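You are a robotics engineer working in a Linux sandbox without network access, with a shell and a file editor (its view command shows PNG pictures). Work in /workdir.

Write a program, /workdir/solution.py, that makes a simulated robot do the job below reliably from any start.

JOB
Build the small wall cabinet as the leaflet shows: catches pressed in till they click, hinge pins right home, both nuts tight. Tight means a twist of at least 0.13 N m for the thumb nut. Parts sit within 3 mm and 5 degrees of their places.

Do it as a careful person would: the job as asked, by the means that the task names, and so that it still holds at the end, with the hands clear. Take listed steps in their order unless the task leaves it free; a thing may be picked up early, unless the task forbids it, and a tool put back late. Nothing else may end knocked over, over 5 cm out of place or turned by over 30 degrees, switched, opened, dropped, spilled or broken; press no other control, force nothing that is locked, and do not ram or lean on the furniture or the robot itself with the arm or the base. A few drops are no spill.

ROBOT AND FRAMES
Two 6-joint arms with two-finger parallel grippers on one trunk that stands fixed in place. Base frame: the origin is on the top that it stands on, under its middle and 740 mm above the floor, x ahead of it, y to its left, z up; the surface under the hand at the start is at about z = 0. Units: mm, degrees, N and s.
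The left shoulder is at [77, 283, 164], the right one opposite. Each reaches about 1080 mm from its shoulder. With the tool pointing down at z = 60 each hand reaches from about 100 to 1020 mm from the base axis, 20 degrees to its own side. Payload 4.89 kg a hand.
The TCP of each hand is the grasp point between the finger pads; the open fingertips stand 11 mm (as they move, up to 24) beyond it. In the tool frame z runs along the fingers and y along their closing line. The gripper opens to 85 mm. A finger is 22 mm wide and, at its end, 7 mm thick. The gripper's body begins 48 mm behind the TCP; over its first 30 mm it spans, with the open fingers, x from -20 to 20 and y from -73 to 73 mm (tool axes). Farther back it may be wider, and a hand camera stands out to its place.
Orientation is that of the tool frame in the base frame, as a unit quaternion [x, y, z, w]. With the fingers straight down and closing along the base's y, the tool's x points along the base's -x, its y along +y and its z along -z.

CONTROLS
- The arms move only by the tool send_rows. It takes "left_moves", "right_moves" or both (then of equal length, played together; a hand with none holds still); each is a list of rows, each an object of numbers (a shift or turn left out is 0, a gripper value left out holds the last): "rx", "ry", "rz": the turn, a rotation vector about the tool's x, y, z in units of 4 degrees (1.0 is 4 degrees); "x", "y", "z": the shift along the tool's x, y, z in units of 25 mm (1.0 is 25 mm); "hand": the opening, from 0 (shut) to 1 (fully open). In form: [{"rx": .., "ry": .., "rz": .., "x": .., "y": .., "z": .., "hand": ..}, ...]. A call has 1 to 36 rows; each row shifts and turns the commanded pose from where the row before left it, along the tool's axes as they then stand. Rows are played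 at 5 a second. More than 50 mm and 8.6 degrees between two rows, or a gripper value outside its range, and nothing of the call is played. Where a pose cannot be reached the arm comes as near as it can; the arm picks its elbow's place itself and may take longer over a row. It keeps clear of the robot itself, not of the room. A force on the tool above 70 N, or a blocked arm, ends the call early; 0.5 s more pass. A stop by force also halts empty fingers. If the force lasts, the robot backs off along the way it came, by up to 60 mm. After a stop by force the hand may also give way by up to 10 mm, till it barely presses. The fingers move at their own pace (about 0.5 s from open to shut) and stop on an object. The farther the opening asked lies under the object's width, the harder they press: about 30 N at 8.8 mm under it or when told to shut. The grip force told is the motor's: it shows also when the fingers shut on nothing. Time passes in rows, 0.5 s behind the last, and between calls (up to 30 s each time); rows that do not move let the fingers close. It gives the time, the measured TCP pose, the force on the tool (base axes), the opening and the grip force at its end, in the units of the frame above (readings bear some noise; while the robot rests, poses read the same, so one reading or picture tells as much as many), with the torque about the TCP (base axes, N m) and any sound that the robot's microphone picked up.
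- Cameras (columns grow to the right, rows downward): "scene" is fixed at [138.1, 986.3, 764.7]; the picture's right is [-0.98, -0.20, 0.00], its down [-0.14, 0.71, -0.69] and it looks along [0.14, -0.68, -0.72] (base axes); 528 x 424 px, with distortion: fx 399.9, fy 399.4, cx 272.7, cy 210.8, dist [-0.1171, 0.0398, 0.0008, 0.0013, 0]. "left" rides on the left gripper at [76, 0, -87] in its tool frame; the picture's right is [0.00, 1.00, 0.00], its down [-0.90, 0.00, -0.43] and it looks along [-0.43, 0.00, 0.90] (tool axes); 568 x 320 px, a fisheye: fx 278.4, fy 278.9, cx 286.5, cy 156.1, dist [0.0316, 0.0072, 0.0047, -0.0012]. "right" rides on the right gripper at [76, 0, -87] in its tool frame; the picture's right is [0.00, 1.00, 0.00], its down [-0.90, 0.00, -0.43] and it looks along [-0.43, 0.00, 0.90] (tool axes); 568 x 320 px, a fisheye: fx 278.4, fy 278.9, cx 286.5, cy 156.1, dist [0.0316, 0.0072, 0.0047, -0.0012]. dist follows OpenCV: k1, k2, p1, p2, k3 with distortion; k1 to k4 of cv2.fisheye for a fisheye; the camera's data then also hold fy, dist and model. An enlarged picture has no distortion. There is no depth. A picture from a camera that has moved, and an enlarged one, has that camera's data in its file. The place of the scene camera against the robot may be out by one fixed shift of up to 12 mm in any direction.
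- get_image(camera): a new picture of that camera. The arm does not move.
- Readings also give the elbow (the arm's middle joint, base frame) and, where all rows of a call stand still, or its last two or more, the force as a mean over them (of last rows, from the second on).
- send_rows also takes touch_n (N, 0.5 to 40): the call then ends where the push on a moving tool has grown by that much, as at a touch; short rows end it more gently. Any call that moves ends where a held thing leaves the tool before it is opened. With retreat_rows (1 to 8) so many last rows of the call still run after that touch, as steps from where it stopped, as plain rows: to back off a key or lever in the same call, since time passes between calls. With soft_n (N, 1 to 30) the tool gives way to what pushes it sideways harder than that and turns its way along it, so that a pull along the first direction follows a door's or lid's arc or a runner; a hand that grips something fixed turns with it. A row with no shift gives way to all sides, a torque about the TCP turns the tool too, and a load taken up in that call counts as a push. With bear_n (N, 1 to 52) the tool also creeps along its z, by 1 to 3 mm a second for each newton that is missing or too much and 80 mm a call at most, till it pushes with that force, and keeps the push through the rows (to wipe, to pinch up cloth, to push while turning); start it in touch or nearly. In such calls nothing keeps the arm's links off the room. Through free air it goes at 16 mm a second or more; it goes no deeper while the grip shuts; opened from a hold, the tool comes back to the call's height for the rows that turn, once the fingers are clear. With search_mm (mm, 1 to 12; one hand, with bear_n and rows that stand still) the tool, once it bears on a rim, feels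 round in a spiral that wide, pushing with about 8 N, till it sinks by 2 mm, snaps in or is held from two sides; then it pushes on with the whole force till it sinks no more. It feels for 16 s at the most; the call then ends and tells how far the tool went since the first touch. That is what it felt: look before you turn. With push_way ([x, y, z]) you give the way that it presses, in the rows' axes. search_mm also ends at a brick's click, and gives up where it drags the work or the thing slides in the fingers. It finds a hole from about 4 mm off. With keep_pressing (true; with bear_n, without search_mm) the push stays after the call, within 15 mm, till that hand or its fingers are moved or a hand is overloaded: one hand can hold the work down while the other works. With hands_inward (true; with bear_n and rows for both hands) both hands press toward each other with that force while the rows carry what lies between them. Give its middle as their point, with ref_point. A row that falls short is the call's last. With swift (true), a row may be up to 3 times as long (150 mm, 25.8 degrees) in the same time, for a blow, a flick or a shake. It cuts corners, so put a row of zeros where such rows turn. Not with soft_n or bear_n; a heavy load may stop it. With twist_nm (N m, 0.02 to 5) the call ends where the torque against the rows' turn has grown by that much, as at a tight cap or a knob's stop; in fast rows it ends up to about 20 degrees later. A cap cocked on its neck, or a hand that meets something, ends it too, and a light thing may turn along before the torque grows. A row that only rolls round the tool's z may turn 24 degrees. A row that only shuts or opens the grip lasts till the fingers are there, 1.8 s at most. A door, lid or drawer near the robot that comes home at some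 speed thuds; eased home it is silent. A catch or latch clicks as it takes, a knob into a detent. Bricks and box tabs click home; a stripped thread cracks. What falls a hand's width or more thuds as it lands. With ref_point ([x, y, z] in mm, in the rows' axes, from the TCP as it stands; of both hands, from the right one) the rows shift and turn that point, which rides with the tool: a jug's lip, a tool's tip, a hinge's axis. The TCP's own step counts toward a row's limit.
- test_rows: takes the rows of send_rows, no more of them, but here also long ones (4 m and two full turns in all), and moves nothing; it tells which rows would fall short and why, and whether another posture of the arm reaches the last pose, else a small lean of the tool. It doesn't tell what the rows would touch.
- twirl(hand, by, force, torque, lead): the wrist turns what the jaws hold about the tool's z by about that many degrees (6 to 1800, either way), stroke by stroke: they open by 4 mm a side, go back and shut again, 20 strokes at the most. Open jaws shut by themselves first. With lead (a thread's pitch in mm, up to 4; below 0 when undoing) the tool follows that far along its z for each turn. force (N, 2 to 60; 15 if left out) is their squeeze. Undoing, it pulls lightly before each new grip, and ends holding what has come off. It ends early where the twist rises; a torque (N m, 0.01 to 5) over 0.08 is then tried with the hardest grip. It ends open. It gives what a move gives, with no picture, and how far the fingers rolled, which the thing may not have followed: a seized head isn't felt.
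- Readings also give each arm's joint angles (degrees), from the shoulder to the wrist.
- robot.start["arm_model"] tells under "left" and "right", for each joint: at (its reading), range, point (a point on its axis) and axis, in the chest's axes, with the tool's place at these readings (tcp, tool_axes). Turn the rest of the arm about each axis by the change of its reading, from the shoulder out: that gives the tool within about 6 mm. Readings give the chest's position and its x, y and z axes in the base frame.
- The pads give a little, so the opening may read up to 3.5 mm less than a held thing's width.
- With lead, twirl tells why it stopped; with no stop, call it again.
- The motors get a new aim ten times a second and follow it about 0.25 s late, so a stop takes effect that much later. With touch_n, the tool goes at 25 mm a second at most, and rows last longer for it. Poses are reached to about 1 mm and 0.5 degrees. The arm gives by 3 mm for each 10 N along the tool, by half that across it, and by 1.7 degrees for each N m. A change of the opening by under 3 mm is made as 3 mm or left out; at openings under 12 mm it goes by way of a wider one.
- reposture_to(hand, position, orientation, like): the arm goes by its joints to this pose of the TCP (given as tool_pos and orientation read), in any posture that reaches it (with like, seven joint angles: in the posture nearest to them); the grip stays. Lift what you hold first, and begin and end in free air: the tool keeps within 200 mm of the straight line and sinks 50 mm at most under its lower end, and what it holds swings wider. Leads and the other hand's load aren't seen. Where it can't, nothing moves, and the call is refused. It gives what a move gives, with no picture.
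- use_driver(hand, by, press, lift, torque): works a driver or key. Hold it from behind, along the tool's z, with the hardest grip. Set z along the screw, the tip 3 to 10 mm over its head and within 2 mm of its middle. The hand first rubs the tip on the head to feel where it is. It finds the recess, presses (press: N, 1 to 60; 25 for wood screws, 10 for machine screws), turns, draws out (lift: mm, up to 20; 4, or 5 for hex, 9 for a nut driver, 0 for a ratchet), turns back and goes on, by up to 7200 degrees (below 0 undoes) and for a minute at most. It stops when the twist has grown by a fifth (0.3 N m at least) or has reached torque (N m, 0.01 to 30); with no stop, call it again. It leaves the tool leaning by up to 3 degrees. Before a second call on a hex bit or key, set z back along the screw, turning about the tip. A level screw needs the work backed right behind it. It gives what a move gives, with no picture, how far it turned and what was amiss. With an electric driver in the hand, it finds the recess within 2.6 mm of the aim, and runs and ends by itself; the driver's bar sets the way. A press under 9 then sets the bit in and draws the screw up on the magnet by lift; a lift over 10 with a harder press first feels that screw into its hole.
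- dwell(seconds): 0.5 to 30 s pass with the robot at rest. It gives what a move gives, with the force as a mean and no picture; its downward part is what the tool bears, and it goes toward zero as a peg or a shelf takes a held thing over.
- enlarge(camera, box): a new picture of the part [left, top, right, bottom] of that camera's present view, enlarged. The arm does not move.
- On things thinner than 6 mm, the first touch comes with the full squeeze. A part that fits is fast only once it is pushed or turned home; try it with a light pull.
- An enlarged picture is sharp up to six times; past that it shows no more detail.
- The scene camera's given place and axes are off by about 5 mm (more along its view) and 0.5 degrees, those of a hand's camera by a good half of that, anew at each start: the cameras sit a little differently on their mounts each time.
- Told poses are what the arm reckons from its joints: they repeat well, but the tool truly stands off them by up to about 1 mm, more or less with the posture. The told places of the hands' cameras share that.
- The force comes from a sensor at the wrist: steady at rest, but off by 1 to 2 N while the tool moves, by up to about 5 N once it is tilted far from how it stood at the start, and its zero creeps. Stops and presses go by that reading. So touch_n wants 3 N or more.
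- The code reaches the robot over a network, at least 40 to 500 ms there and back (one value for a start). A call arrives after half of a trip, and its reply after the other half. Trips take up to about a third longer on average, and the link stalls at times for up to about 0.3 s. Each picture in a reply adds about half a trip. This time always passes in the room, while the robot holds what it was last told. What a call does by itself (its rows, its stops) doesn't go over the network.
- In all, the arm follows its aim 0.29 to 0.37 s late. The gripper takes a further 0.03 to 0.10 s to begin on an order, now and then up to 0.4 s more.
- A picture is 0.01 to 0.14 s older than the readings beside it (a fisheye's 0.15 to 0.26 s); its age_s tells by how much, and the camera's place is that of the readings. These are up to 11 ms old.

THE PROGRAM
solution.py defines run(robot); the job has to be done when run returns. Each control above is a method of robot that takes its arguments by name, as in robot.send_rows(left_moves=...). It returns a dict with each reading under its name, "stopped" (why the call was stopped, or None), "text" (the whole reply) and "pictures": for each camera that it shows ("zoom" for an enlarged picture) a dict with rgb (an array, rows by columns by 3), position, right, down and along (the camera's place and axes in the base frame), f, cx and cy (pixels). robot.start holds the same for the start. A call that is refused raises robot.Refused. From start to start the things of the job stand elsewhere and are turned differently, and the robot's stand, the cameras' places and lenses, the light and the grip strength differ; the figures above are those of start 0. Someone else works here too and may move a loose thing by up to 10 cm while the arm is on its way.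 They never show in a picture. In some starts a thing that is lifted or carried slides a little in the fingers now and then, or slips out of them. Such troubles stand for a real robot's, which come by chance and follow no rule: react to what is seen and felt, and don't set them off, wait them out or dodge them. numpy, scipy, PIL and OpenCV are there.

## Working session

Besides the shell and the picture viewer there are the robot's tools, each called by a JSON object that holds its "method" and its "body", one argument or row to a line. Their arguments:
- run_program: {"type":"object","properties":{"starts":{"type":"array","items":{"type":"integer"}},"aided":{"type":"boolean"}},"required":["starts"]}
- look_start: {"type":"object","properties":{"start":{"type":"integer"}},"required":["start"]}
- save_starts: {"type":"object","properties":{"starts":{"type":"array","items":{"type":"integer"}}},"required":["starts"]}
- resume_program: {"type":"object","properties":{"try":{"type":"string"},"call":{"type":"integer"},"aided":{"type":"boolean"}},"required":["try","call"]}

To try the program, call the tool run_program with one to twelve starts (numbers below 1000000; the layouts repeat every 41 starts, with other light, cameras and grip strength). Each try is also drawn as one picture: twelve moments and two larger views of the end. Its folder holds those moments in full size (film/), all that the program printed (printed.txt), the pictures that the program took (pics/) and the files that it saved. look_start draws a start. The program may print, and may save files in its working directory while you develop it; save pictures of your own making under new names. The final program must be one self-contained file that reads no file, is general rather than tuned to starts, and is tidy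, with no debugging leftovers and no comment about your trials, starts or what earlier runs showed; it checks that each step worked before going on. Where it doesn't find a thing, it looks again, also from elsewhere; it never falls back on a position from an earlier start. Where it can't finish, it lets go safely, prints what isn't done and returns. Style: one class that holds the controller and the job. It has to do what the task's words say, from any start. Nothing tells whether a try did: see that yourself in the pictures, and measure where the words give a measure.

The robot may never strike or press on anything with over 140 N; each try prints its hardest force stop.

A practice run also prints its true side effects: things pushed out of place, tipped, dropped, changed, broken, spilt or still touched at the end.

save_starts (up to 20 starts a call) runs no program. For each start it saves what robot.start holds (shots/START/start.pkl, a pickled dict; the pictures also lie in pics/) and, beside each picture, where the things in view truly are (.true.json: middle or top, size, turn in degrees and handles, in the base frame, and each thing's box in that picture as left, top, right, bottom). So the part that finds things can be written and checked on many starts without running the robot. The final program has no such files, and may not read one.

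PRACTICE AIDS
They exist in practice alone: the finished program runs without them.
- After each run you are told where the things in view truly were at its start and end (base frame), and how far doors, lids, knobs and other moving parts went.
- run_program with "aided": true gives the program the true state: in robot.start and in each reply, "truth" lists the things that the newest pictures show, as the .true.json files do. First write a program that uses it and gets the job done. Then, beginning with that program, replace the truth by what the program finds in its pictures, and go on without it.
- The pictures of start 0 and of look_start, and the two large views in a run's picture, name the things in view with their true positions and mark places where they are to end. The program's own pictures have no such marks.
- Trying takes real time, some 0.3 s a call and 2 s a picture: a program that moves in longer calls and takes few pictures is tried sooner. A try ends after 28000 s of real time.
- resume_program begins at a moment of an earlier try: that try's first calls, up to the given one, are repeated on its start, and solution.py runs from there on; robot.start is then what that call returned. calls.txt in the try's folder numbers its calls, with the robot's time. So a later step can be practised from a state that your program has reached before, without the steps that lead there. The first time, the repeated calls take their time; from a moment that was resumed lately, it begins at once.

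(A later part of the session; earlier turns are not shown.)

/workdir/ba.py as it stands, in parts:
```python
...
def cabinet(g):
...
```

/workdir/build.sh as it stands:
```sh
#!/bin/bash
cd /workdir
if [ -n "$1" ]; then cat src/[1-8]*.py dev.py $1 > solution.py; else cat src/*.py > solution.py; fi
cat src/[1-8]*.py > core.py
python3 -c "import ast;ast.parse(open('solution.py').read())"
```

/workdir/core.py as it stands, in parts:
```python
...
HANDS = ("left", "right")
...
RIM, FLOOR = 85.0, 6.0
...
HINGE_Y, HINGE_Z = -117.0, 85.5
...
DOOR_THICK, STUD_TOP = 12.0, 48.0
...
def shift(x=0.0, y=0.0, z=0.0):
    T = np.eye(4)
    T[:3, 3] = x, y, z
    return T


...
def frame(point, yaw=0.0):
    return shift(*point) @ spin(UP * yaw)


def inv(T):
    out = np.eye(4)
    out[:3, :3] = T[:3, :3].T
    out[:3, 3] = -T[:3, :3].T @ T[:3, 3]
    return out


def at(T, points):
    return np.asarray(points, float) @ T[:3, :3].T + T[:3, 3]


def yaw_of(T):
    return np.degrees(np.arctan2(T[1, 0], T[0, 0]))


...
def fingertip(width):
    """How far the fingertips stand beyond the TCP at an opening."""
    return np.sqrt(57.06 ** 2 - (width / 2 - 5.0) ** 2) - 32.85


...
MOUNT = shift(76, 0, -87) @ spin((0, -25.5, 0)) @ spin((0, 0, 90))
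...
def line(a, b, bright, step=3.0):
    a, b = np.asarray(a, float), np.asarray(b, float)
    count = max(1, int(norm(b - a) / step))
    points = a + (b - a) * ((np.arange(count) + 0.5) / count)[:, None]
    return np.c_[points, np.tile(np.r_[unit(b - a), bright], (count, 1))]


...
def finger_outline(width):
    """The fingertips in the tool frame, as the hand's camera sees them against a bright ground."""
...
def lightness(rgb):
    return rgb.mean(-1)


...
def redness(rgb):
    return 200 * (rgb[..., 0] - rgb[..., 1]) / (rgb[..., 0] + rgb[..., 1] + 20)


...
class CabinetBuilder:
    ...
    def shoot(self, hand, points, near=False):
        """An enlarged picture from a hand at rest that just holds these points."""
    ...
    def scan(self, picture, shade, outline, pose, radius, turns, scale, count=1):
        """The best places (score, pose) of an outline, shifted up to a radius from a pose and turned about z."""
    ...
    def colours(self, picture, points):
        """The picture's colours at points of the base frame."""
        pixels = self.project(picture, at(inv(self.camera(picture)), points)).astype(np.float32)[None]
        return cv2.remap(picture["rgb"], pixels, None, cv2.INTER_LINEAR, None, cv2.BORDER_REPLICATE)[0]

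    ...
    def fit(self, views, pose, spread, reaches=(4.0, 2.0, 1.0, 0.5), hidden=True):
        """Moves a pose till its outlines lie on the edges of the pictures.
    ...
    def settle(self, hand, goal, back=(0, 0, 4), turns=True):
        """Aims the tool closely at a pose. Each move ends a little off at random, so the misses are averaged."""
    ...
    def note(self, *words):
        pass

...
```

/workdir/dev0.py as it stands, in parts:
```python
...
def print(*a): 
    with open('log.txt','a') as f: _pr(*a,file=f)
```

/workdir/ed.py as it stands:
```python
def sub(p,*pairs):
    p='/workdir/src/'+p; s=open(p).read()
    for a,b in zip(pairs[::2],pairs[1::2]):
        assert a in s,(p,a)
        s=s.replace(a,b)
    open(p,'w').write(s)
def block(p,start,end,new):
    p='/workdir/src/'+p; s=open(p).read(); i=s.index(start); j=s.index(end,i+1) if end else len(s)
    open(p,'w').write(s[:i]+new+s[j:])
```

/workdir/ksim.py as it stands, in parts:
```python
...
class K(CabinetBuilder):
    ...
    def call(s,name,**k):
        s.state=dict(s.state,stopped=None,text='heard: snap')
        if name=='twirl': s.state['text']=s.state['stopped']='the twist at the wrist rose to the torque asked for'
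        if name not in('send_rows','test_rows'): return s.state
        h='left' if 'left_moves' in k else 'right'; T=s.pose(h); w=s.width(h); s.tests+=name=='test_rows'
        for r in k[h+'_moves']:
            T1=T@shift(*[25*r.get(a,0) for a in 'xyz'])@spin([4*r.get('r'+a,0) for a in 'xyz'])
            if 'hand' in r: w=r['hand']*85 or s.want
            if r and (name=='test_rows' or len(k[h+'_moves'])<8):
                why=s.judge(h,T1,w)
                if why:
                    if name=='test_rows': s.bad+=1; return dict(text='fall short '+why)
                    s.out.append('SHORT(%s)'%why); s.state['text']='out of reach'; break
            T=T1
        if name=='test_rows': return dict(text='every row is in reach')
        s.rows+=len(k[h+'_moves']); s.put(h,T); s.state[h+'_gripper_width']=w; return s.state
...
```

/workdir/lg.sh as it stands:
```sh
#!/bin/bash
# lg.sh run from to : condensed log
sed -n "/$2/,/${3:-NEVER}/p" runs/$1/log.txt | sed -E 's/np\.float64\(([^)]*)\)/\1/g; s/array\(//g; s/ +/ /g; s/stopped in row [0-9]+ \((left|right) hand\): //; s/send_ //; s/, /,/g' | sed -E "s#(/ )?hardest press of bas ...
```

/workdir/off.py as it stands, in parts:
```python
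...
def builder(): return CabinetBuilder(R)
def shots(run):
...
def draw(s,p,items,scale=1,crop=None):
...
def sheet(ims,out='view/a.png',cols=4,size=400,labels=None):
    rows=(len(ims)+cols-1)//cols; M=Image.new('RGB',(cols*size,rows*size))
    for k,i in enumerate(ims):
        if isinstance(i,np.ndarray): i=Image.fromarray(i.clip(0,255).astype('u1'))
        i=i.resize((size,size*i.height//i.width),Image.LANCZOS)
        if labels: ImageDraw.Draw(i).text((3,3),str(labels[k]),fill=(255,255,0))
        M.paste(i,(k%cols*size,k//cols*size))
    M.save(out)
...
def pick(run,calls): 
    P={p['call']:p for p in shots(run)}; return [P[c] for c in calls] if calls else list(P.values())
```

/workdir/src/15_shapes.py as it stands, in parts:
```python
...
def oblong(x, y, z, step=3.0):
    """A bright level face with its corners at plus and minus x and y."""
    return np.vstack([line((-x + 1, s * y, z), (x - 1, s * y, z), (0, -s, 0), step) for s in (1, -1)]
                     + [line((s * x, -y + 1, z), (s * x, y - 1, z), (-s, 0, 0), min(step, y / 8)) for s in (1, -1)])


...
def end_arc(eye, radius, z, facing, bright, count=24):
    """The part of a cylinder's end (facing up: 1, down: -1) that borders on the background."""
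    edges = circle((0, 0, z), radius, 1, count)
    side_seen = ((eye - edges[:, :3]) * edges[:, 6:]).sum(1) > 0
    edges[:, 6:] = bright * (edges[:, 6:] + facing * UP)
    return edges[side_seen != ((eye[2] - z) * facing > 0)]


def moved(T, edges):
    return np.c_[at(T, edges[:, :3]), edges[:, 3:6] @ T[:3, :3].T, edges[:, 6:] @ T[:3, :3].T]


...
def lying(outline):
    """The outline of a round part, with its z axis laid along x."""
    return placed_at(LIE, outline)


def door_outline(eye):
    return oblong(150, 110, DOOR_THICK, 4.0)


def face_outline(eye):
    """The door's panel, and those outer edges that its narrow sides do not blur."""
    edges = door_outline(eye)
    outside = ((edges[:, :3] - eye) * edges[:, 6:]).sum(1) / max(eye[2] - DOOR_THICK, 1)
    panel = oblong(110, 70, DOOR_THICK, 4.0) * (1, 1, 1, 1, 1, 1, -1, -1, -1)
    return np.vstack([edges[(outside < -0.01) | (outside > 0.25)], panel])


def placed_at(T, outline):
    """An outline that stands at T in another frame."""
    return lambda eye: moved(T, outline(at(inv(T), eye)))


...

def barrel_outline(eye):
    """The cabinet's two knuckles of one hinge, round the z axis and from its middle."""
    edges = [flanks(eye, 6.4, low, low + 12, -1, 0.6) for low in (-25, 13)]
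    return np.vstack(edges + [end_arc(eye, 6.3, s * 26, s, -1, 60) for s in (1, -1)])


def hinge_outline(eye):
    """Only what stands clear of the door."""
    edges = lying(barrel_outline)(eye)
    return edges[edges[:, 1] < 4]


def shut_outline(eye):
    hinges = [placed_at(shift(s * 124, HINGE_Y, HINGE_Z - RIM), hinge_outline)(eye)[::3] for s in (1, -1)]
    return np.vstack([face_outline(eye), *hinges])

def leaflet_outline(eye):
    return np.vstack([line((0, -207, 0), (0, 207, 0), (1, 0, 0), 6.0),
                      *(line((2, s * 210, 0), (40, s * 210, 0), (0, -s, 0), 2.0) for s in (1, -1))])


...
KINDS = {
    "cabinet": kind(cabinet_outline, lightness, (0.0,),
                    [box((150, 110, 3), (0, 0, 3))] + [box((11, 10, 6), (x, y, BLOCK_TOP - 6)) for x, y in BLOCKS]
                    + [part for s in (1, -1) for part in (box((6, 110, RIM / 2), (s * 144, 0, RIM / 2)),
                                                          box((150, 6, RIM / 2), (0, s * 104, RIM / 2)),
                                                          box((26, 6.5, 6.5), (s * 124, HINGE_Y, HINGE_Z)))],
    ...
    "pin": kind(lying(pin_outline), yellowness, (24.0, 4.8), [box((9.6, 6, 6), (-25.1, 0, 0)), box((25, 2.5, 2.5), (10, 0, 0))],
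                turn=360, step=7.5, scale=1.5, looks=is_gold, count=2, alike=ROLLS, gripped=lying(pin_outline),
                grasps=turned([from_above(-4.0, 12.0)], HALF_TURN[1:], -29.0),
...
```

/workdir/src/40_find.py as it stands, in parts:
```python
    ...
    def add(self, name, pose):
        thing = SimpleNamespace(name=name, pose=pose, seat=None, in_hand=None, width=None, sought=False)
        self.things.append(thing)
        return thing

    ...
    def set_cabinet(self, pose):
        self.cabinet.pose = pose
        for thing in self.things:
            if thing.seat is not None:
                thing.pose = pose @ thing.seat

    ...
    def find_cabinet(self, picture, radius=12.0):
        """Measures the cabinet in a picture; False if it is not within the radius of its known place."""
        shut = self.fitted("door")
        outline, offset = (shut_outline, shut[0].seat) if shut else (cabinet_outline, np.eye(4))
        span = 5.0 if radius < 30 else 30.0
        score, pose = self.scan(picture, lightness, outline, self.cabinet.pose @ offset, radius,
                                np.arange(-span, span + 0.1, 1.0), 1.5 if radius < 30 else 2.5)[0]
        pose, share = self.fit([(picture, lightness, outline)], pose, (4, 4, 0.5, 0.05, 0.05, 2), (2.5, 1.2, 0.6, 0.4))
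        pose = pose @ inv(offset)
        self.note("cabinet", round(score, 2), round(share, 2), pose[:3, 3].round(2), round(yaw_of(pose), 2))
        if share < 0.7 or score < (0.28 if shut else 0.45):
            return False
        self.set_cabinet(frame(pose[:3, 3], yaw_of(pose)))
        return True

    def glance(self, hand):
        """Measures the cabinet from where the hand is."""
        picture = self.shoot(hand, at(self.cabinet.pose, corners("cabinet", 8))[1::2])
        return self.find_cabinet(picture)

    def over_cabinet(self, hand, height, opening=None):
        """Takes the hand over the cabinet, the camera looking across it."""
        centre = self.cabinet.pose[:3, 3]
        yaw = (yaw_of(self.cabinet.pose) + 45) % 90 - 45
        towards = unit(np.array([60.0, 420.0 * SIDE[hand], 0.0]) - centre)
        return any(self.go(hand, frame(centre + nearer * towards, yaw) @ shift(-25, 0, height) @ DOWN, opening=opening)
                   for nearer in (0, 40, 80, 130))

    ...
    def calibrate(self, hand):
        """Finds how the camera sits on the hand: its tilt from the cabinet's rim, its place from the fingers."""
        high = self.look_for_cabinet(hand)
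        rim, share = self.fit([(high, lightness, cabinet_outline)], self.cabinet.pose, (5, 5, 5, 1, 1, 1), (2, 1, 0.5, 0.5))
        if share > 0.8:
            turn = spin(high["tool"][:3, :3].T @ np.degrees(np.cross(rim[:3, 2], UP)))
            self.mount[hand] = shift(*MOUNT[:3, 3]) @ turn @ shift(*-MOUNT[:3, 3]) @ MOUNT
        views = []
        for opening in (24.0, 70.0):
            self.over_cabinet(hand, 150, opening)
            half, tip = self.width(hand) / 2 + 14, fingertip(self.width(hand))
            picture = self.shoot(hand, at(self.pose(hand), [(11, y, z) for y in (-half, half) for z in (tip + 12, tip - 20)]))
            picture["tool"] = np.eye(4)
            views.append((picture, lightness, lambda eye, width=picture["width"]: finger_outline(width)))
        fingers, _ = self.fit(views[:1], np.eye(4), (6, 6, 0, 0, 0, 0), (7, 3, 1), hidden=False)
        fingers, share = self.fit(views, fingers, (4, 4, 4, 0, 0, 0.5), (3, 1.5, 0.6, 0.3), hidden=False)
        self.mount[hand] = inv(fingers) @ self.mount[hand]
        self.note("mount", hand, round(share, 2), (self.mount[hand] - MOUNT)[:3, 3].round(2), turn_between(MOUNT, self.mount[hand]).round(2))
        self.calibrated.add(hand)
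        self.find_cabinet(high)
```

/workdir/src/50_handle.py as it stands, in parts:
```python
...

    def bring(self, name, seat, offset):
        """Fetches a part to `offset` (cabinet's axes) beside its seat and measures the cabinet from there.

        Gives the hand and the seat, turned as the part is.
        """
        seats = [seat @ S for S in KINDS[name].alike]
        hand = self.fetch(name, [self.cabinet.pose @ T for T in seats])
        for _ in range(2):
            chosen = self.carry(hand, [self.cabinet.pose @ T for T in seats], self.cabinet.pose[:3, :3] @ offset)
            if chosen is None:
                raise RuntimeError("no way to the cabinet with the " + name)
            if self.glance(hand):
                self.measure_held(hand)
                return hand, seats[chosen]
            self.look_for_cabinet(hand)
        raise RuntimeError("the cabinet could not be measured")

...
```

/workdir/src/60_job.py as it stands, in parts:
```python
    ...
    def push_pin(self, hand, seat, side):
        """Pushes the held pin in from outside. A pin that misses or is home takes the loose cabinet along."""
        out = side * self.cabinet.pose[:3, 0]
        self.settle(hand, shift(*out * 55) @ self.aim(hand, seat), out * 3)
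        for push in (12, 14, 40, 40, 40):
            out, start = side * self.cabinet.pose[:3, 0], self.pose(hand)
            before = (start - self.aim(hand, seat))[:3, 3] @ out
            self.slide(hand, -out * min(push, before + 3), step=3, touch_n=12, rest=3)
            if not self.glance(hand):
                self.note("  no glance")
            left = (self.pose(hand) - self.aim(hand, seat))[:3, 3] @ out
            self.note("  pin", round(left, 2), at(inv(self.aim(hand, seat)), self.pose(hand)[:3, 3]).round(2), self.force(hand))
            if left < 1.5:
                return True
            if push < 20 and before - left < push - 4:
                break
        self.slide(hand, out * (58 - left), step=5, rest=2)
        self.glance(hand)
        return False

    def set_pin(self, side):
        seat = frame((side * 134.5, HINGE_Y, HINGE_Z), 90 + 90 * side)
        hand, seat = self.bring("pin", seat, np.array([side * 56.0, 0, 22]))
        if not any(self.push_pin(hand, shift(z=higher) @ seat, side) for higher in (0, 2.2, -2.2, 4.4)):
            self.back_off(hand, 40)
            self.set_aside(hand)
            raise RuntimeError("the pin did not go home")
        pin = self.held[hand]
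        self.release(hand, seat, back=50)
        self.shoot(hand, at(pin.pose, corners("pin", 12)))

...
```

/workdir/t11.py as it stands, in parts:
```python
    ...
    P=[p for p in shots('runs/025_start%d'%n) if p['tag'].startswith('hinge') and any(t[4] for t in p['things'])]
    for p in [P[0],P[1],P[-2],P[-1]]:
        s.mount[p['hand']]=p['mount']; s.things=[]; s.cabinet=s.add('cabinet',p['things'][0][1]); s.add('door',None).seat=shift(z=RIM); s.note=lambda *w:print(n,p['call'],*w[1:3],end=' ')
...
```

View /workdir/view/a.png

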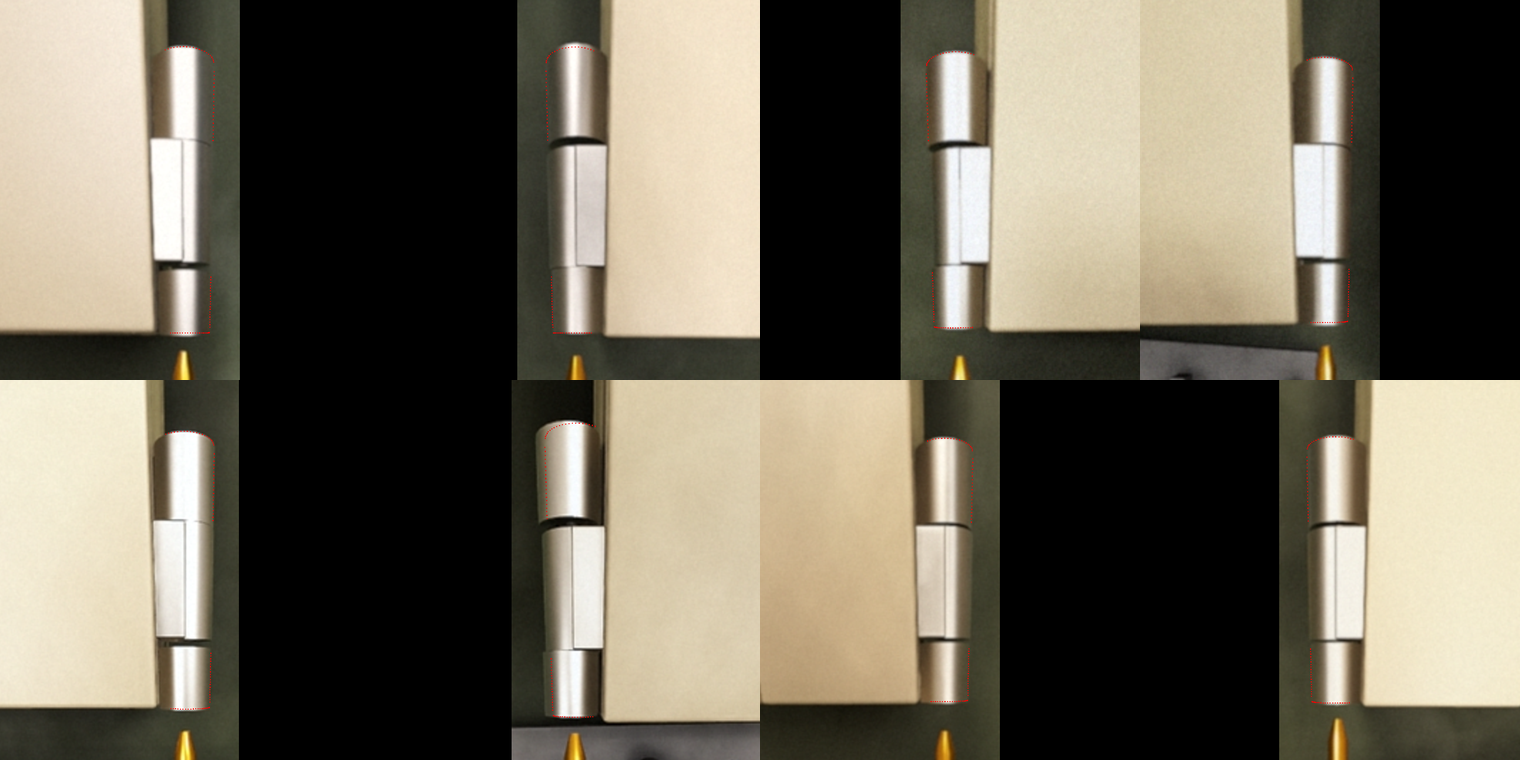

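```bash
cd /workdir && cat > t12.py <<'EOF'
from off import *
s=builder(); ims=[]
for n in (42,46,55,47,50,43):
    P=[p for p in shots('runs/025_start%d'%n) if p['tag'].startswith('hinge') and any(t[4] for t in p['things'])]
    for p in [P[0],P[-2]]:
        s.mount[p['hand']]=p['mount']; C=p['things'][0][1]
        side=1 if (inv(C)@p['tool'])[0,3]>0 else -1
        ys=np.arange(-14,14,.1); im=Image.new('RGB',(280,280),'white'); d=ImageDraw.Draw(im)
        c=np.mean([s.colours(p,at(C,[(side*x,HINGE_Y+y,HINGE_Z) for y in ys])) for x in np.arange(139,148,.5)],0)
        for v in (75,205): d.line([v,0,v,280],fill='gray')
        for v,col in ((lightness(c),'black'),(5*redness(c)+100,'red'),(90*np.log(lightness(c))-250,'blue')): d.line([(i,270-x) for i,x in enumerate(v)],fill=col)
        ims.append(im)
sheet(ims,cols=4,size=280)
EOF
python3 t12.py
```

```text
(no output)
```

View /workdir/view/a.png

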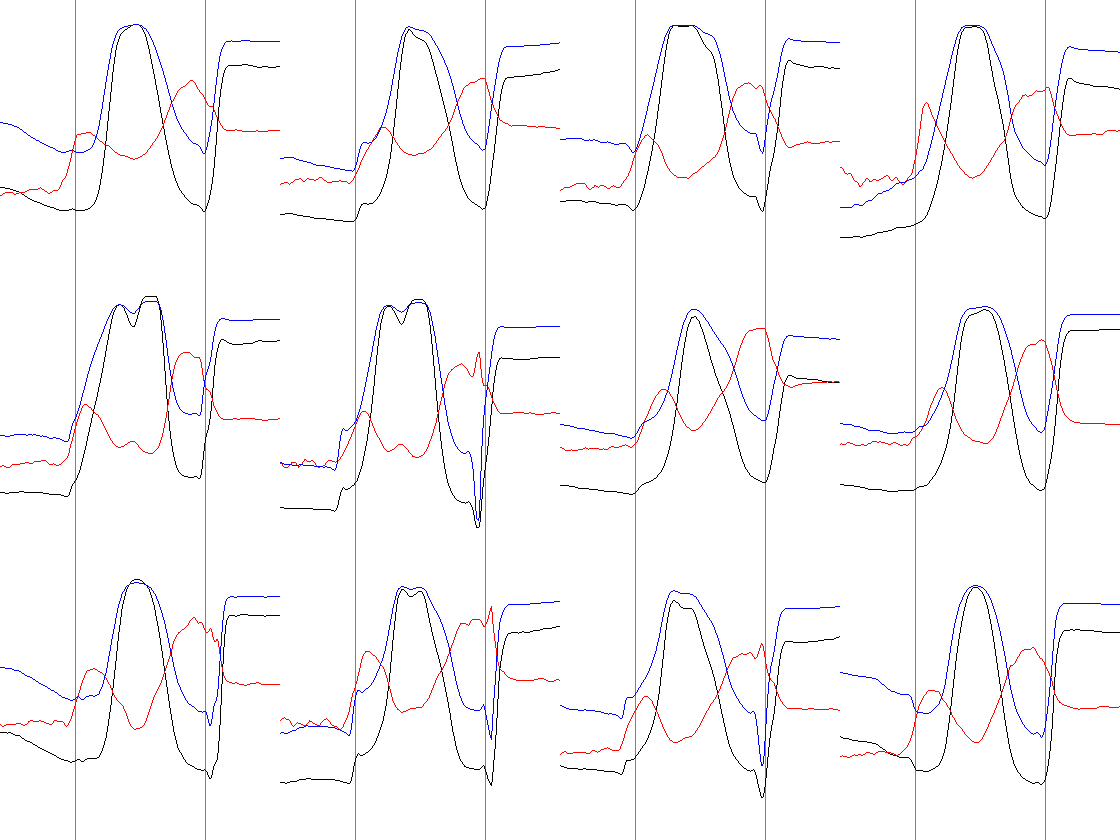

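```bash
cd /workdir && cat > /tmp/e5.py <<'EOF'
from ed import *
block('15_shapes.py','def barrel_outline','def leaflet_outline','''def hinge_outline(eye):
    """The ends of a hinge, from its middle, and the door's edge beside it."""
    ends = lying(lambda eye: np.vstack([end_arc(eye, 6.4, s * 26, s, -1, 90) for s in (1, -1)]))(eye)
    edge = [line((s * 13, 7, 11.5), (s * 25, 7, 11.5), (0, 1, 0), 0.6) for s in (1, -1)]
    return np.vstack([ends[(np.abs(ends[:, 1]) < 3) & (ends[:, 2] > 0)], *edge])


''')
sub('15_shapes.py','(outside < -0.01) | (outside > 0.25)','(outside < 0.08) | (outside > 0.25)')
sub('40_find.py','(shut_outline, shut[0].seat)','(face_outline, shut[0].seat)')
EOF
PYTHONPATH=. python3 /tmp/e5.py; ./build.sh
sed -i 's/for p in \[P\[0\],P\[1\],P\[-2\],P\[-1\]\]:/for p in [P[0],P[-2]]:/' t11.py; python3 t11.py
cat > t13.py <<'EOF'
from off import *
s=builder()
for n in (0,1,3,4,5,9,14,15,18,23,25,28):
    P=shots('runs/023_start%d'%n); seen=0
    for k,p in enumerate(P):
        h=[t for t in p['things'] if t[4]]
        if not h or not k or P[k-1]['call']!=p['call']-1 or h[0][0]!='pin': continue
        seen+=1
        if seen>2: break
        s.mount[p['hand']]=p['mount']; ih=h[0][3]; centre=shift(z=fingertip(12)-8)
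        def outline(eye):
            edges = placed_at(inv(centre) @ ih, KINDS['pin'].gripped)(eye)
            x, y = edges[:, 0], np.abs(edges[:, 1])
            return edges[(x > 13) | (x > -13) & (y < 4.5)]
        o=[]
        for sp in ((2,.5,4,0,0,.5),(2,.5,0,0,0,.5)):
            T,sh=s.fit([(p,yellowness,outline)],p['tool']@centre,sp,(2.5,1.2,.7,.4),hidden=False); D=inv(p['tool']@centre)@T
            o+=['%.2f'%sh,D[:3,3].round(1),'tip y %.2f'%at(D,(65,0,0))[1]]
        print(n,*o)
EOF
python3 t13.py
```

```text
42 106 0.32 0.96 True [297.83 307.52  84.97] -92.25 0.80 [-0.36  0.47]
42 266 0.31 0.87 True [289.17  59.02  84.99] -92.29 0.80 [-0.61 -0.06]
46 107 0.31 0.66 False [477.58  -7.19  86.13] 4.50 0.98 [-0.41  0.12]
46 267 0.31 0.81 True [231.15 -36.52  85.07] 4.47 0.52 [-0.09  0.21]
55 142 0.31 0.82 True [467.46 216.59  85.09] 178.80 1.00 [-0.73  0.  ]
55 307 0.26 0.65 False [220.78 219.73  85.01] 178.72 0.91 [ 0.91 -0.43]
47 98 0.32 0.84 True [342.65 165.67  85.17] -97.95 0.80 [ 0.16 -0.07]
47 261 0.33 0.9 True [308.27 -80.87  85.23] -97.98 0.80 [-0.55 -0.04]
50 92 0.34 0.88 True [302.19 307.01  85.53] -91.31 0.80 [-0.58 -0.01]
50 256 0.33 0.89 True [296.2   59.52  85.61] -91.40 0.80 [-1.14 -0.12]
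43 141 0.3 0.91 True [301.43 220.21  84.66] -89.89 0.76 [-0.81 -0.02]
43 301 0.35 0.88 True [301.05 469.13  84.78] -89.95 0.80 [-0.38 -0.06]
5 0.68 [-0.7  0.  -1.4] tip y -0.10 0.71 [-1.4  0.   0. ] tip y 0.10
5 0.49 [-0.2  0.  -2.3] tip y 0.12 0.49 [-0.4  0.   0. ] tip y 0.02
14 0.61 [-0.8 -0.2 -0.5] tip y 0.09 0.57 [-0.9 -0.1  0. ] tip y 0.11
```

```bash
cd /workdir && cat > /tmp/e6.py <<'EOF'
from ed import *
block('15_shapes.py','def face_outline','def placed_at','''def panelled_outline(eye):
    return np.vstack([door_outline(eye), oblong(110, 70, DOOR_THICK, 4.0) * (1, 1, 1, 1, 1, 1, -1, -1, -1)])


def face_outline(eye):
    """The same without the edges that a glimpse of the door's narrow side blurs."""
    edges = panelled_outline(eye)
    outside = ((edges[:, :3] - eye) * edges[:, 6:]).sum(1) / max(eye[2] - DOOR_THICK, 1)
    panel = (np.abs(edges[:, :2]) < (120, 80)).all(1)
    return edges[panel | (outside < -0.01) | (outside > 0.25)]


''')
sub('15_shapes.py',', gripped=lying(pin_outline),',',')
block('40_find.py','        outline, offset = (face_outline','        self.note("cabinet"','''        outline, offset = (panelled_outline, shut[0].seat) if shut else (cabinet_outline, np.eye(4))
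        span = 5.0 if radius < 30 else 30.0
        score, pose = self.scan(picture, lightness, outline, self.cabinet.pose @ offset, radius,
                                np.arange(-span, span + 0.1, 1.0), 1.5 if radius < 30 else 2.5)[0]
        pose, share = self.fit([(picture, lightness, outline)], pose, (4, 4, 0.5, 0.05, 0.05, 2), (2.5, 1.2, 0.6, 0.4))
        if shut:
            pose, _ = self.fit([(picture, lightness, face_outline)], pose, (0.3, 0.3, 0.3, 0, 0, 0.1), (1.0, 0.6, 0.4))
        pose = pose @ inv(offset)
''')
sub('40_find.py','share < 0.7 or score < (0.28 if shut else 0.45)','share < (0.62 if shut else 0.7) or score < (0.33 if shut else 0.45)',
'''    def over_cabinet(self''','''    def sight_hinge(self, hand, side):
        """Measures the cabinet by the corner where a pin goes in."""
        middle = shift(side * 124, HINGE_Y, HINGE_Z)
        picture = self.shoot(hand, at(self.cabinet.pose @ middle, [(side * x, y, 0) for x in (-45, 85) for y in (-35, 90)]))
        if not self.find_cabinet(picture, 18):
            raise RuntimeError("the hinge could not be measured")
        pose, share = self.fit([(picture, lightness, hinge_outline)], self.cabinet.pose @ middle, (1.5, 1, 0, 0, 0, 0),
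                               (1.5, 0.8, 0.4))
        self.note("  hinge", round(share, 2), (inv(self.cabinet.pose @ middle) @ pose)[:2, 3].round(2))
        if share > 0.6:
            self.set_cabinet(pose @ inv(middle))

    def over_cabinet(self''')
sub('60_job.py','''        out = side * self.cabinet.pose[:3, 0]
        self.settle(''','''        self.sight_hinge(hand, side)
        out = side * self.cabinet.pose[:3, 0]
        self.settle(''','''            if not self.glance(hand):
                self.note("  no glance")
''','''            self.sight_hinge(hand, side)
''','''step=5, rest=2)
        self.glance(hand)
        return False''','''step=5, rest=2)
        return False''','(0, 2.2, -2.2, 4.4)','(0, 2.3, -2.3, 4.6)')
EOF
PYTHONPATH=. python3 /tmp/e6.py; ./build.sh; python3 t11.py; grep -h "cabinet 0" runs/025_start55/log.txt | head -8;  grep -h -B3 -A3 "SETBACK looking" runs/025_start55/log.txt | cut -c1-250
```

```text
42 106 0.3 0.86 False [298.57 306.85  85.81] -92.25 0.89 [-1.35 -0.36]
42 266 0.31 0.87 False [289.08  59.19  85.63] -92.25 1.00 [-0.74  0.02]
46 107 0.31 0.66 False [477.58  -7.19  86.13] 4.50 0.98 [-0.41  0.12]
46 267 0.31 0.81 False [230.65 -26.77  86.16] 4.52 1.00 [-0.59  0.19]
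55 142 0.32 0.82 False [467.66 215.95  85.79] 179.04 1.00 [-0.76 -0.71]
55 307 0.26 0.65 False [220.78 219.73  85.01] 178.72 0.91 [ 0.91 -0.43]
47 98 0.32 0.84 False [342.36 165.45  85.83] -97.98 1.00 [-0.38  0.16]
47 261 0.33 0.9 False [308.37 -80.42  85.72] -97.98 1.00 [ 0.11 -0.11]
50 92 0.34 0.88 True [302.08 306.98  85.37] -91.30 0.80 [-0.56  0.11]
50 256 0.33 0.89 False [295.76  59.3   86.2 ] -91.38 1.00 [-1.13  0.3 ]
43 141 0.3 0.91 False [301.54 220.6   85.2 ] -89.93 0.91 [-0.61 -0.17]
43 301 0.35 0.88 True [300.84 469.11  84.7 ] -89.94 0.80 [-0.38  0.15]
#25 cabinet 0.82 1.0 [357.21  98.97   0.95] 179.46
#33 cabinet 0.81 1.0 [356.79 102.11   0.31] 179.3
#38 cabinet 0.44 0.66 [363.38 102.06   1.67] 179.11
#38 cabinet 0.42 0.38 [358.27 103.06  -0.5 ] 179.84
#41 cabinet 0.51 0.61 [355.59 101.46  -0.51] 179.18
#41 cabinet 0.64 0.53 [362.76 101.01   0.55] 179.19
#44 cabinet 0.44 0.71 [363.4  101.88   1.54] 179.12
#50 cabinet 0.78 1.0 [356.95 100.72  -0.39] 179.08
#38 cabinet 0.42 0.38 [358.27 103.06  -0.5 ] 179.84
#41 cabinet 0.51 0.61 [355.59 101.46  -0.51] 179.18
#41 cabinet 0.64 0.53 [362.76 101.01   0.55] 179.19
#41 SETBACK looking over the table the cabinet was not found
#44 cabinet 0.44 0.71 [363.4  101.88   1.54] 179.12
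#50 mount right 0.8 [-0.16  1.84  9.09] [-0.   -0.03  0.06]
#50 cabinet 0.78 1.0 [356.95 100.72  -0.39] 179.08
```

```bash
cd /workdir && cat > t14.py <<'EOF'
from off import *
s=builder(); ims=[]
p,=pick('runs/025_start46',[267]); s.mount[p['hand']]=p['mount']; C=p['things'][0][1]
ims.append(draw(s,p,[(C@shift(z=RIM),panelled_outline)],1))
for p in pick('runs/025_start55',[38,41,44,47,50]):
    s.mount[p['hand']]=p['mount']; C=p['things'][0][1]
    ims.append(draw(s,p,[(C,cabinet_outline)] if p['call']<45 else [(p['tool'],lambda e:finger_outline(p['width']))],1))
sheet(ims,cols=3,size=440)
EOF
python3 t14.py
```

```text
(no output)
```

View /workdir/view/a.png

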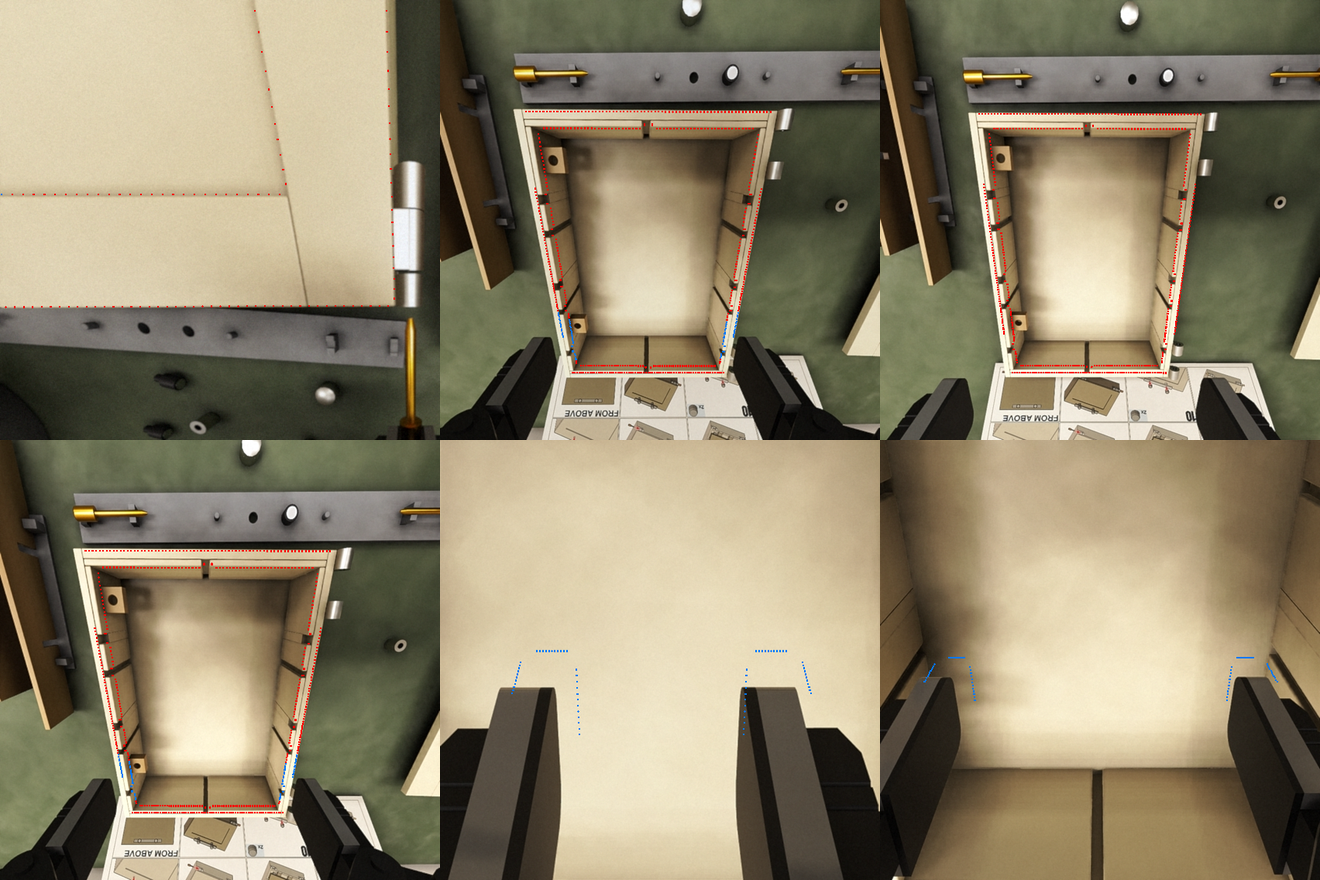

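```bash
cd /workdir && cat > /tmp/e7.py <<'EOF'
from ed import *
block('15_shapes.py','def hinge_outline','def leaflet_outline','''def corner_outline(side):
    """The door's edges at a hinge, from the hinge's middle."""
    beside = [line((s * 13, 7, 11.5), (s * 25, 7, 11.5), (0, 1, 0), 0.6) for s in (1, -1)]
    return np.vstack([*beside, line((side * 26, 9, 11.5), (side * 26, 90, 11.5), (-side, 0, 0), 1.5)])


def barrel_outline(eye):
    """The gleam on the cabinet's two knuckles of a hinge."""
    return np.vstack([moved(shift(s * 19, 0, 5.5), oblong(7, 3, 0, 1.0)) for s in (1, -1)])


def barrel_ends(eye):
    ends = lying(lambda eye: np.vstack([end_arc(eye, 6.4, s * 26, s, -1, 90) for s in (1, -1)]))(eye)
    return ends[(np.abs(ends[:, 1]) < 3) & (ends[:, 2] > 0)]


''')
block('40_find.py','    def sight_hinge','    def over_cabinet','''    def sight_hinge(self, hand, side):
        """Measures the cabinet by the corner where a pin goes in; False if that is not near its known place."""
        middle, corner = shift(side * 124, HINGE_Y, HINGE_Z), corner_outline(side)
        pose = self.cabinet.pose @ middle
        picture = self.shoot(hand, at(pose, [(side * x, y, 0) for x in (-45, 85) for y in (-35, 90)]), True)
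        score, pose = self.scan(picture, lightness, lambda eye: np.vstack([corner, barrel_outline(eye)]), pose, 18,
                                np.arange(-6, 6.1), 1.0)[0]
        pose, share = self.fit([(picture, lightness, lambda eye: corner)], pose, (2, 2, 0, 0, 0, 1), (1.5, 0.8, 0.4))
        door = pose
        pose, ends = self.fit([(picture, lightness, barrel_ends)], pose, (1, 0, 0, 0, 0, 0), (1.5, 0.8, 0.4))
        self.note("  hinge", round(score, 2), round(share, 2), round(ends, 2), (inv(self.cabinet.pose @ middle) @ pose)[:2, 3].round(2), round(yaw_of(pose), 2), (inv(door) @ pose)[0, 3].round(2))
        if score > 0.45 and share > 0.7:
            self.set_cabinet(pose @ inv(middle))
        return score > 0.45 and share > 0.7

''')
sub('40_find.py','''        pose, share = self.fit([(picture, lightness, outline)], pose, (4, 4, 0.5, 0.05, 0.05, 2), (2.5, 1.2, 0.6, 0.4))
''','''        height = 0.5 if picture["hand"] in self.calibrated else 10
        pose, share = self.fit([(picture, lightness, outline)], pose, (4, 4, height, 0.05, 0.05, 2), (4, 2.5, 1.2, 0.6, 0.4))
        pose[2, 3] = pose[2, 3] if height < 1 else offset[2, 3]
''','share < (0.62 if shut else 0.7) or score < (0.33 if shut else 0.45)','share < 0.7 or score < 0.36',
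'''        fingers, _ = self.fit(views[:1], np.eye(4), (6, 6, 0, 0, 0, 0), (7, 3, 1), hidden=False)
        fingers, share = self.fit(views, fingers, (4, 4, 4, 0, 0, 0.5), (3, 1.5, 0.6, 0.3), hidden=False)
''','''        roughly = [self.fit(views[:1], shift(z=z), (6, 6, 0, 0, 0, 0), (7, 3, 1), hidden=False)[0] for z in (0, -7, 7)]
        fingers, share = max((self.fit(views, T, (4, 4, 4, 0, 0, 0.5), (3, 1.5, 0.6, 0.3), hidden=False) for T in roughly),
                             key=lambda fit: fit[1])
''')
sub('50_handle.py','def bring(self, name, seat, offset):','def bring(self, name, seat, offset, glance=None):','if self.glance(hand):\n                self.measure_held','if (glance or self.glance)(hand):\n                self.measure_held')
sub('60_job.py','np.array([side * 56.0, 0, 22]))','np.array([side * 56.0, 0, 22]), lambda hand: self.sight_hinge(hand, side))',
'''        self.sight_hinge(hand, side)
        out = side * self.cabinet.pose[:3, 0]
        self.settle(''','''        out = side * self.cabinet.pose[:3, 0]
        self.settle(''','''step=5, rest=2)
        return False''','''step=5, rest=2)
        self.sight_hinge(hand, side)
        return False''')
EOF
PYTHONPATH=. python3 /tmp/e7.py; ./build.sh
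cat > t11.py <<'EOF'
from off import *
s=builder(); rng=np.random.default_rng(0)
for n in (42,46,55,47,50,43):
    P=[p for p in shots('runs/025_start%d'%n) if p['tag'].startswith('hinge') and any(t[4] for t in p['things'])]
    for p in [P[0],P[-2]]:
        s.mount[p['hand']]=p['mount']; s.shoot=lambda *a:p; C=p['things'][0][1]; side=1 if (inv(C)@p['tool'])[0,3]>0 else -1; o=[]
        for k in range(4):
            s.things=[]; s.cabinet=s.add('cabinet',C@frame((*rng.uniform(-7,7,2),0),rng.uniform(-3,3)) if k else C); s.note=lambda *w:k or print(n,p['call'],*w[1:],end=' ')
            ok=s.sight_hinge('left',side); o.append(at(s.cabinet.pose,(side*150,HINGE_Y,0))[:2] if ok else (0,0))
        print('spread',np.ptp(o,axis=0))
EOF
python3 t11.py
cat > t15.py <<'EOF'
from off import *
import glob
s=builder()
for run in sorted(glob.glob('runs/025_*'))+sorted(glob.glob('runs/023_*')):
    P=[p for p in shots(run) if p['tag'].startswith('look')]; out=[]
    for h in HANDS:
        Q=[p for p in P if p['hand']==h]; i=[k for k,p in enumerate(Q) if p['width']<30][0]; high,a,b=Q[i-1:i+2]
        s.mount[h]=MOUNT; s.calibrated=set(); s.things=[]; s.cabinet=s.add('cabinet',high['things'][0][1]); s.note=lambda *w:out.append(' '.join(map(str,w[1:4 if w[0]=='mount' else 3])))
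        L=[a,b]; s.shoot=lambda *x:dict(L.pop(0)); s.over_cabinet=lambda *x:0
        def lfc(hand):
            s.find_cabinet(high) or s.find_cabinet(high,130); return high
        s.look_for_cabinet=lfc; s.calibrate(h)
    print(run[5:],' | '.join(out))
EOF
python3 t15.py
```

```text
42 106 0.85 0.99 0.73 [-1.35 -0.36] -92.21 -0.79 spread [0.01 0.  ]
42 266 0.84 1.0 1.0 [-0.74  0.  ] -92.33 -0.85 spread [0. 0.]
46 107 0.84 1.0 0.96 [-0.41  0.12] 4.41 -0.37 spread [0. 0.]
46 267 0.82 1.0 1.0 [-0.59  0.19] 4.59 -0.53 spread [0.   0.01]
55 142 0.85 1.0 1.0 [-0.76 -0.68] 178.81 -1.03 spread [0.   0.01]
55 307 0.88 0.99 0.73 [ 0.94 -0.42] 178.79 -0.64 spread [0.23 0.69]
47 98 0.84 1.0 1.0 [-0.38  0.16] -97.98 -0.16 spread [0.01 0.  ]
47 261 0.85 1.0 1.0 [ 0.11 -0.12] -98.06 -0.22 spread [0. 0.]
50 92 0.86 1.0 1.0 [-0.65  0.18] -91.32 -0.94 spread [0.01 0.  ]
50 256 0.85 1.0 1.0 [-1.12  0.29] -91.46 -0.78 spread [0.01 0.  ]
43 141 0.84 0.98 0.85 [-0.6  -0.18] -89.92 -0.92 spread [0.73 0.16]
43 301 0.86 1.0 0.5 [-0.94 -0.25] -89.94 -0.54 spread [0.01 0.  ]
025_start42 0.82 1.0 | left 0.88 [-4.85  2.14  2.34] | 0.82 1.0 | 0.78 1.0 | right 0.93 [ 3.25 -0.   -2.91] | 0.83 1.0
025_start43 0.81 0.97 | left 0.71 [-1.3  -0.95  2.89] | 0.82 0.98 | 0.8 0.98 | right 0.79 [-1.92  2.    0.37] | 0.8 0.98
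025_start46 0.82 1.0 | left 0.88 [ 0.37 -0.84  2.55] | 0.83 1.0 | 0.59 0.59 | 0.74 1.0 | right 0.88 [ 4.18  0.05 -4.17] | 0.87 0.98
025_start47 0.79 0.97 | left 0.94 [ 1.2   0.75 -2.14] | 0.82 0.98 | 0.82 0.98 | right 0.7 [ 0.37 -0.84 -0.3 ] | 0.82 0.98
025_start50 0.83 0.99 | left 0.85 [ 2.49  3.1  -2.78] | 0.83 0.99 | 0.8 0.99 | right 0.93 [ 1.52  0.2  -1.09] | 0.83 0.99
025_start55 0.82 1.0 | left 0.85 [-0.5   1.71  0.35] | 0.82 1.0 | 0.44 0.7 | right 0.8 [-0.16  1.84  9.09] | 0.82 1.0
023_start0 0.86 0.99 | left 0.7 [ 0.57  0.26 -3.54] | 0.86 0.99 | 0.59 0.99 | right 0.91 [-1.13 -1.95  6.45] | 0.85 0.99
023_start1 0.84 0.99 | left 0.93 [-1.86  1.29  2.22] | 0.85 1.0 | 0.81 1.0 | right 0.72 [-1.54  1.35  2.39] | 0.85 1.0
023_start14 0.85 1.0 | left 0.85 [ 3.67 -1.7   2.72] | 0.86 1.0 | 0.8 1.0 | right 0.68 [-2.77 -0.15  2.23] | 0.84 1.0
023_start15 0.84 1.0 | left 0.94 [-1.45 -0.31  1.47] | 0.85 1.0 | 0.87 1.0 | right 0.92 [ 0.57 -1.32  0.6 ] | 0.87 1.0
023_start18 0.85 1.0 | left 0.93 [ 1.64 -2.48 -1.07] | 0.83 1.0 | 0.82 0.99 | right 0.94 [-4.2   3.3   2.97] | 0.85 0.99
023_start23 0.85 1.0 | left 0.87 [-0.02  2.06  3.  ] | 0.84 1.0 | 0.78 1.0 | right 0.78 [ 1.67  1.39 -3.62] | 0.83 1.0
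023_start25 0.85 1.0 | left 0.93 [0.38 0.84 2.04] | 0.84 1.0 | 0.82 0.99 | right 0.7 [ 0.34  1.04 -1.1 ] | 0.85 0.99
023_start28 0.82 1.0 | left 0.91 [-0.44  0.61  5.33] | 0.82 1.0 | 0.56 0.99 | right 0.93 [0.31 0.17 1.07] | 0.83 0.99
023_start3 0.73 0.99 | left 0.93 [ 3.5   3.21 -2.15] | 0.83 0.99 | 0.81 0.99 | right 0.65 [1.76 0.32 3.  ] | 0.85 0.99
023_start4 0.85 1.0 | left 0.93 [-0.32  1.39  2.55] | 0.85 1.0 | 0.71 1.0 | right 0.75 [-2.37  1.13  4.67] | 0.85 1.0
023_start5 0.84 1.0 | left 0.85 [-0.6  -1.02 -4.04] | 0.84 1.0 | 0.33 0.46 | 0.82 1.0 | right 0.71 [2.06 3.56 1.31] | 0.84 1.0
023_start9 0.81 0.99 | left 0.91 [-1.3   1.34  2.78] | 0.8 0.99 | 0.13 0.25 | 0.65 1.0 | right 0.93 [ 2.84  0.01 -4.87] | 0.81 1.0
```

```bash
cd /workdir && cat > /tmp/e8.py <<'EOF'
from ed import *
sub('40_find.py','''        score, pose = self.scan(picture, lightness, outline, self.cabinet.pose @ offset, radius,
                                np.arange(-span, span + 0.1, 1.0), 1.5 if radius < 30 else 2.5)[0]
        height = 0.5 if picture["hand"] in self.calibrated else 10
        pose, share = self.fit([(picture, lightness, outline)], pose, (4, 4, height, 0.05, 0.05, 2), (4, 2.5, 1.2, 0.6, 0.4))
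        pose[2, 3] = pose[2, 3] if height < 1 else offset[2, 3]
''','''        gauged = picture["hand"] in self.calibrated
        score, pose = max((self.scan(picture, lightness, outline, shift(z=z) @ self.cabinet.pose @ offset, radius,
                                     np.arange(-span, span + 0.1), 1.5 if radius < 30 else 2.5)[0]
                           for z in ((0,) if gauged else (0, -8, 8))), key=lambda entry: entry[0])
        pose, share = self.fit([(picture, lightness, outline)], pose, (4, 4, 0.5 if gauged else 10, 0.05, 0.05, 2),
                               (2.5, 1.2, 0.6, 0.4))
        if not gauged:
            pose[2, 3] = offset[2, 3]
''')
EOF
PYTHONPATH=. python3 /tmp/e8.py; ./build.sh
for n in 42 46 50 43 47; do echo "-- $n"; W=175 ./lg.sh 025_start$n "== nut 1" "== clearing the left" | grep -E "short|pull|end|twirl|held|SETB" | sed -E 's/by=1200.*lead=1.0//; s/F \[[^]]*\] //; s/the twist at the wrist/twist/' | cut -c1-130 | head -$([ $n = 42 -o $n = 43 ] && echo 15 || echo 5); done
```

```text
-- 42
#461 held nut 1.0 [-0. 0. 0.] [0. 0.]
#465 short 6.18 [-0.08 -0.52 -6.18]
#467 pull 4.5 [ 0.02 -0.43 -5.68]
 #469 985s twirl r  [503.0,222.2,155.2] T [-0.05,0.1,0.01] w 29.6 | head pan,tilt: [19.5,59.0] / fingers rolled: 1000.0 / 
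 #470 1046s twirl r  [503.3,221.6,152.2] T [0.01,0.1,0.01] w 30.0 | head pan,tilt: [19.5,59.0] / fingers rolled: 900.0 / s
 #471 1070s twirl r  [503.7,221.4,151.9] T [0.0,0.11,0.0] w 30.0 | head pan,tilt: [19.5,59.0] / fingers rolled: 108.0 / st
#471 end True [ 0.68 -0.96 0.42]
#488 held nut 1.0 [0. 0. 0.2] [0. 0.]
#492 short 5.66 [-0.24 -0.14 -5.66]
#494 pull 4.9 [-0.32 0.26 -6.26]
 #496 1177s twirl r  [499.1,124.5,153.9] T [0.0,0.09,0.01] w 29.6 | head pan,tilt: [19.5,59.0] / fingers rolled: 1000.0 / 
 #497 1237s twirl r  [498.5,125.2,151.5] T [-0.03,0.1,0.01] w 30.8 | head pan,tilt: [19.5,59.0] / fingers rolled: 900.0 / 
 #498 1269s twirl r  [498.9,125.0,151.0] T [-0.03,0.05,0.0] w 29.6 | head pan,tilt: [19.5,59.0] / fingers rolled: 103.0 / 
#498 end True [0.98 0.4 1.64]
-- 46
#413 held nut 1.0 [ 0. -0.1 0.3] [0. 0.]
#417 short 5.89 [ 0.2 0.1 -5.88]
#419 pull 4.1 [-0.25 -0.53 -5.99]
 #421 1042s twirl l  [290.3,185.8,152.4] T [0.09,0.03,0.01] w 30.7 | fingers rolled: 980.0 / strokes: 6
 #422 1103s twirl l  [289.5,186.1,149.3] T [0.07,0.08,0.0] w 30.0 | fingers rolled: 900.0 / strokes: 6
-- 50
#360 held nut 1.0 [0. 0.1 0.5] [0. 0.]
#364 short 6.68 [-0.22 -0.02 -6.68]
#366 pull 3.4 [-0.12 0.17 -5.78]
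 #368 832s twirl r  [507.4,226.3,152.2] T [0.07,-0.01,-0.01] w 31.3 | fingers rolled: 1000.0 / strokes: 7
 #369 893s twirl r  [507.5,226.1,149.7] T [0.12,0.03,-0.02] w 30.9 | fingers rolled: 900.0 / strokes: 6
-- 43
#417 held nut 1.0 [ 0. 0. -0.1] [0. 0.]
#422 short 6.07 [-0.05 0.43 -6.07]
#424 pull 4.0 [ 0.14 0.43 -5.27]
 #426 831s twirl l  [507.3,392.0,152.3] T [0.02,0.04,0.04] w 30.0 | head pan,tilt: [34.2,60.6] / fingers rolled: 1030.0 
 #427 907s twirl l  [507.8,392.4,149.2] T [0.01,0.05,0.03] w 29.1 | head pan,tilt: [34.2,60.6] / fingers rolled: 966.0 / 
#427 end True [0.7 0.23 2.93]
#463 held nut 1.0 [0. 0.1 0.1] [0. 0.]
#467 short 6.09 [ 0.42 0.41 -6.09]
#469 pull 0.0 [-0.59 0.21 -8.39]
#477 short 4.64 [ 0.95 -0.84 1.46]
#480 SETBACK nut 2 the nut did not take the thread
#489 SETBACK nut 2 the cabinet was not found
#498 SETBACK nut 2 the cabinet was not found
#507 SETBACK nut 2 the cabinet was not found
#516 SETBACK nut 2 the cabinet was not found
-- 47
#564 held nut 1.0 [-0. 0.2 0.1] [0. 0.]
#568 short 6.24 [-0.17 -0.25 -6.24]
#570 pull 4.0 [-0.39 0.29 -5.43]
 #572 1479s twirl r  [539.1,62.5,151.5] T [0.15,-0.02,-0.02] w 30.8 | fingers rolled: 1090.0 / strokes: 7
 #573 1545s twirl r  [538.0,61.2,148.6] T [0.2,-0.04,-0.01] w 30.4 | fingers rolled: 854.0 / strokes: 7 / stopped: the 
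```

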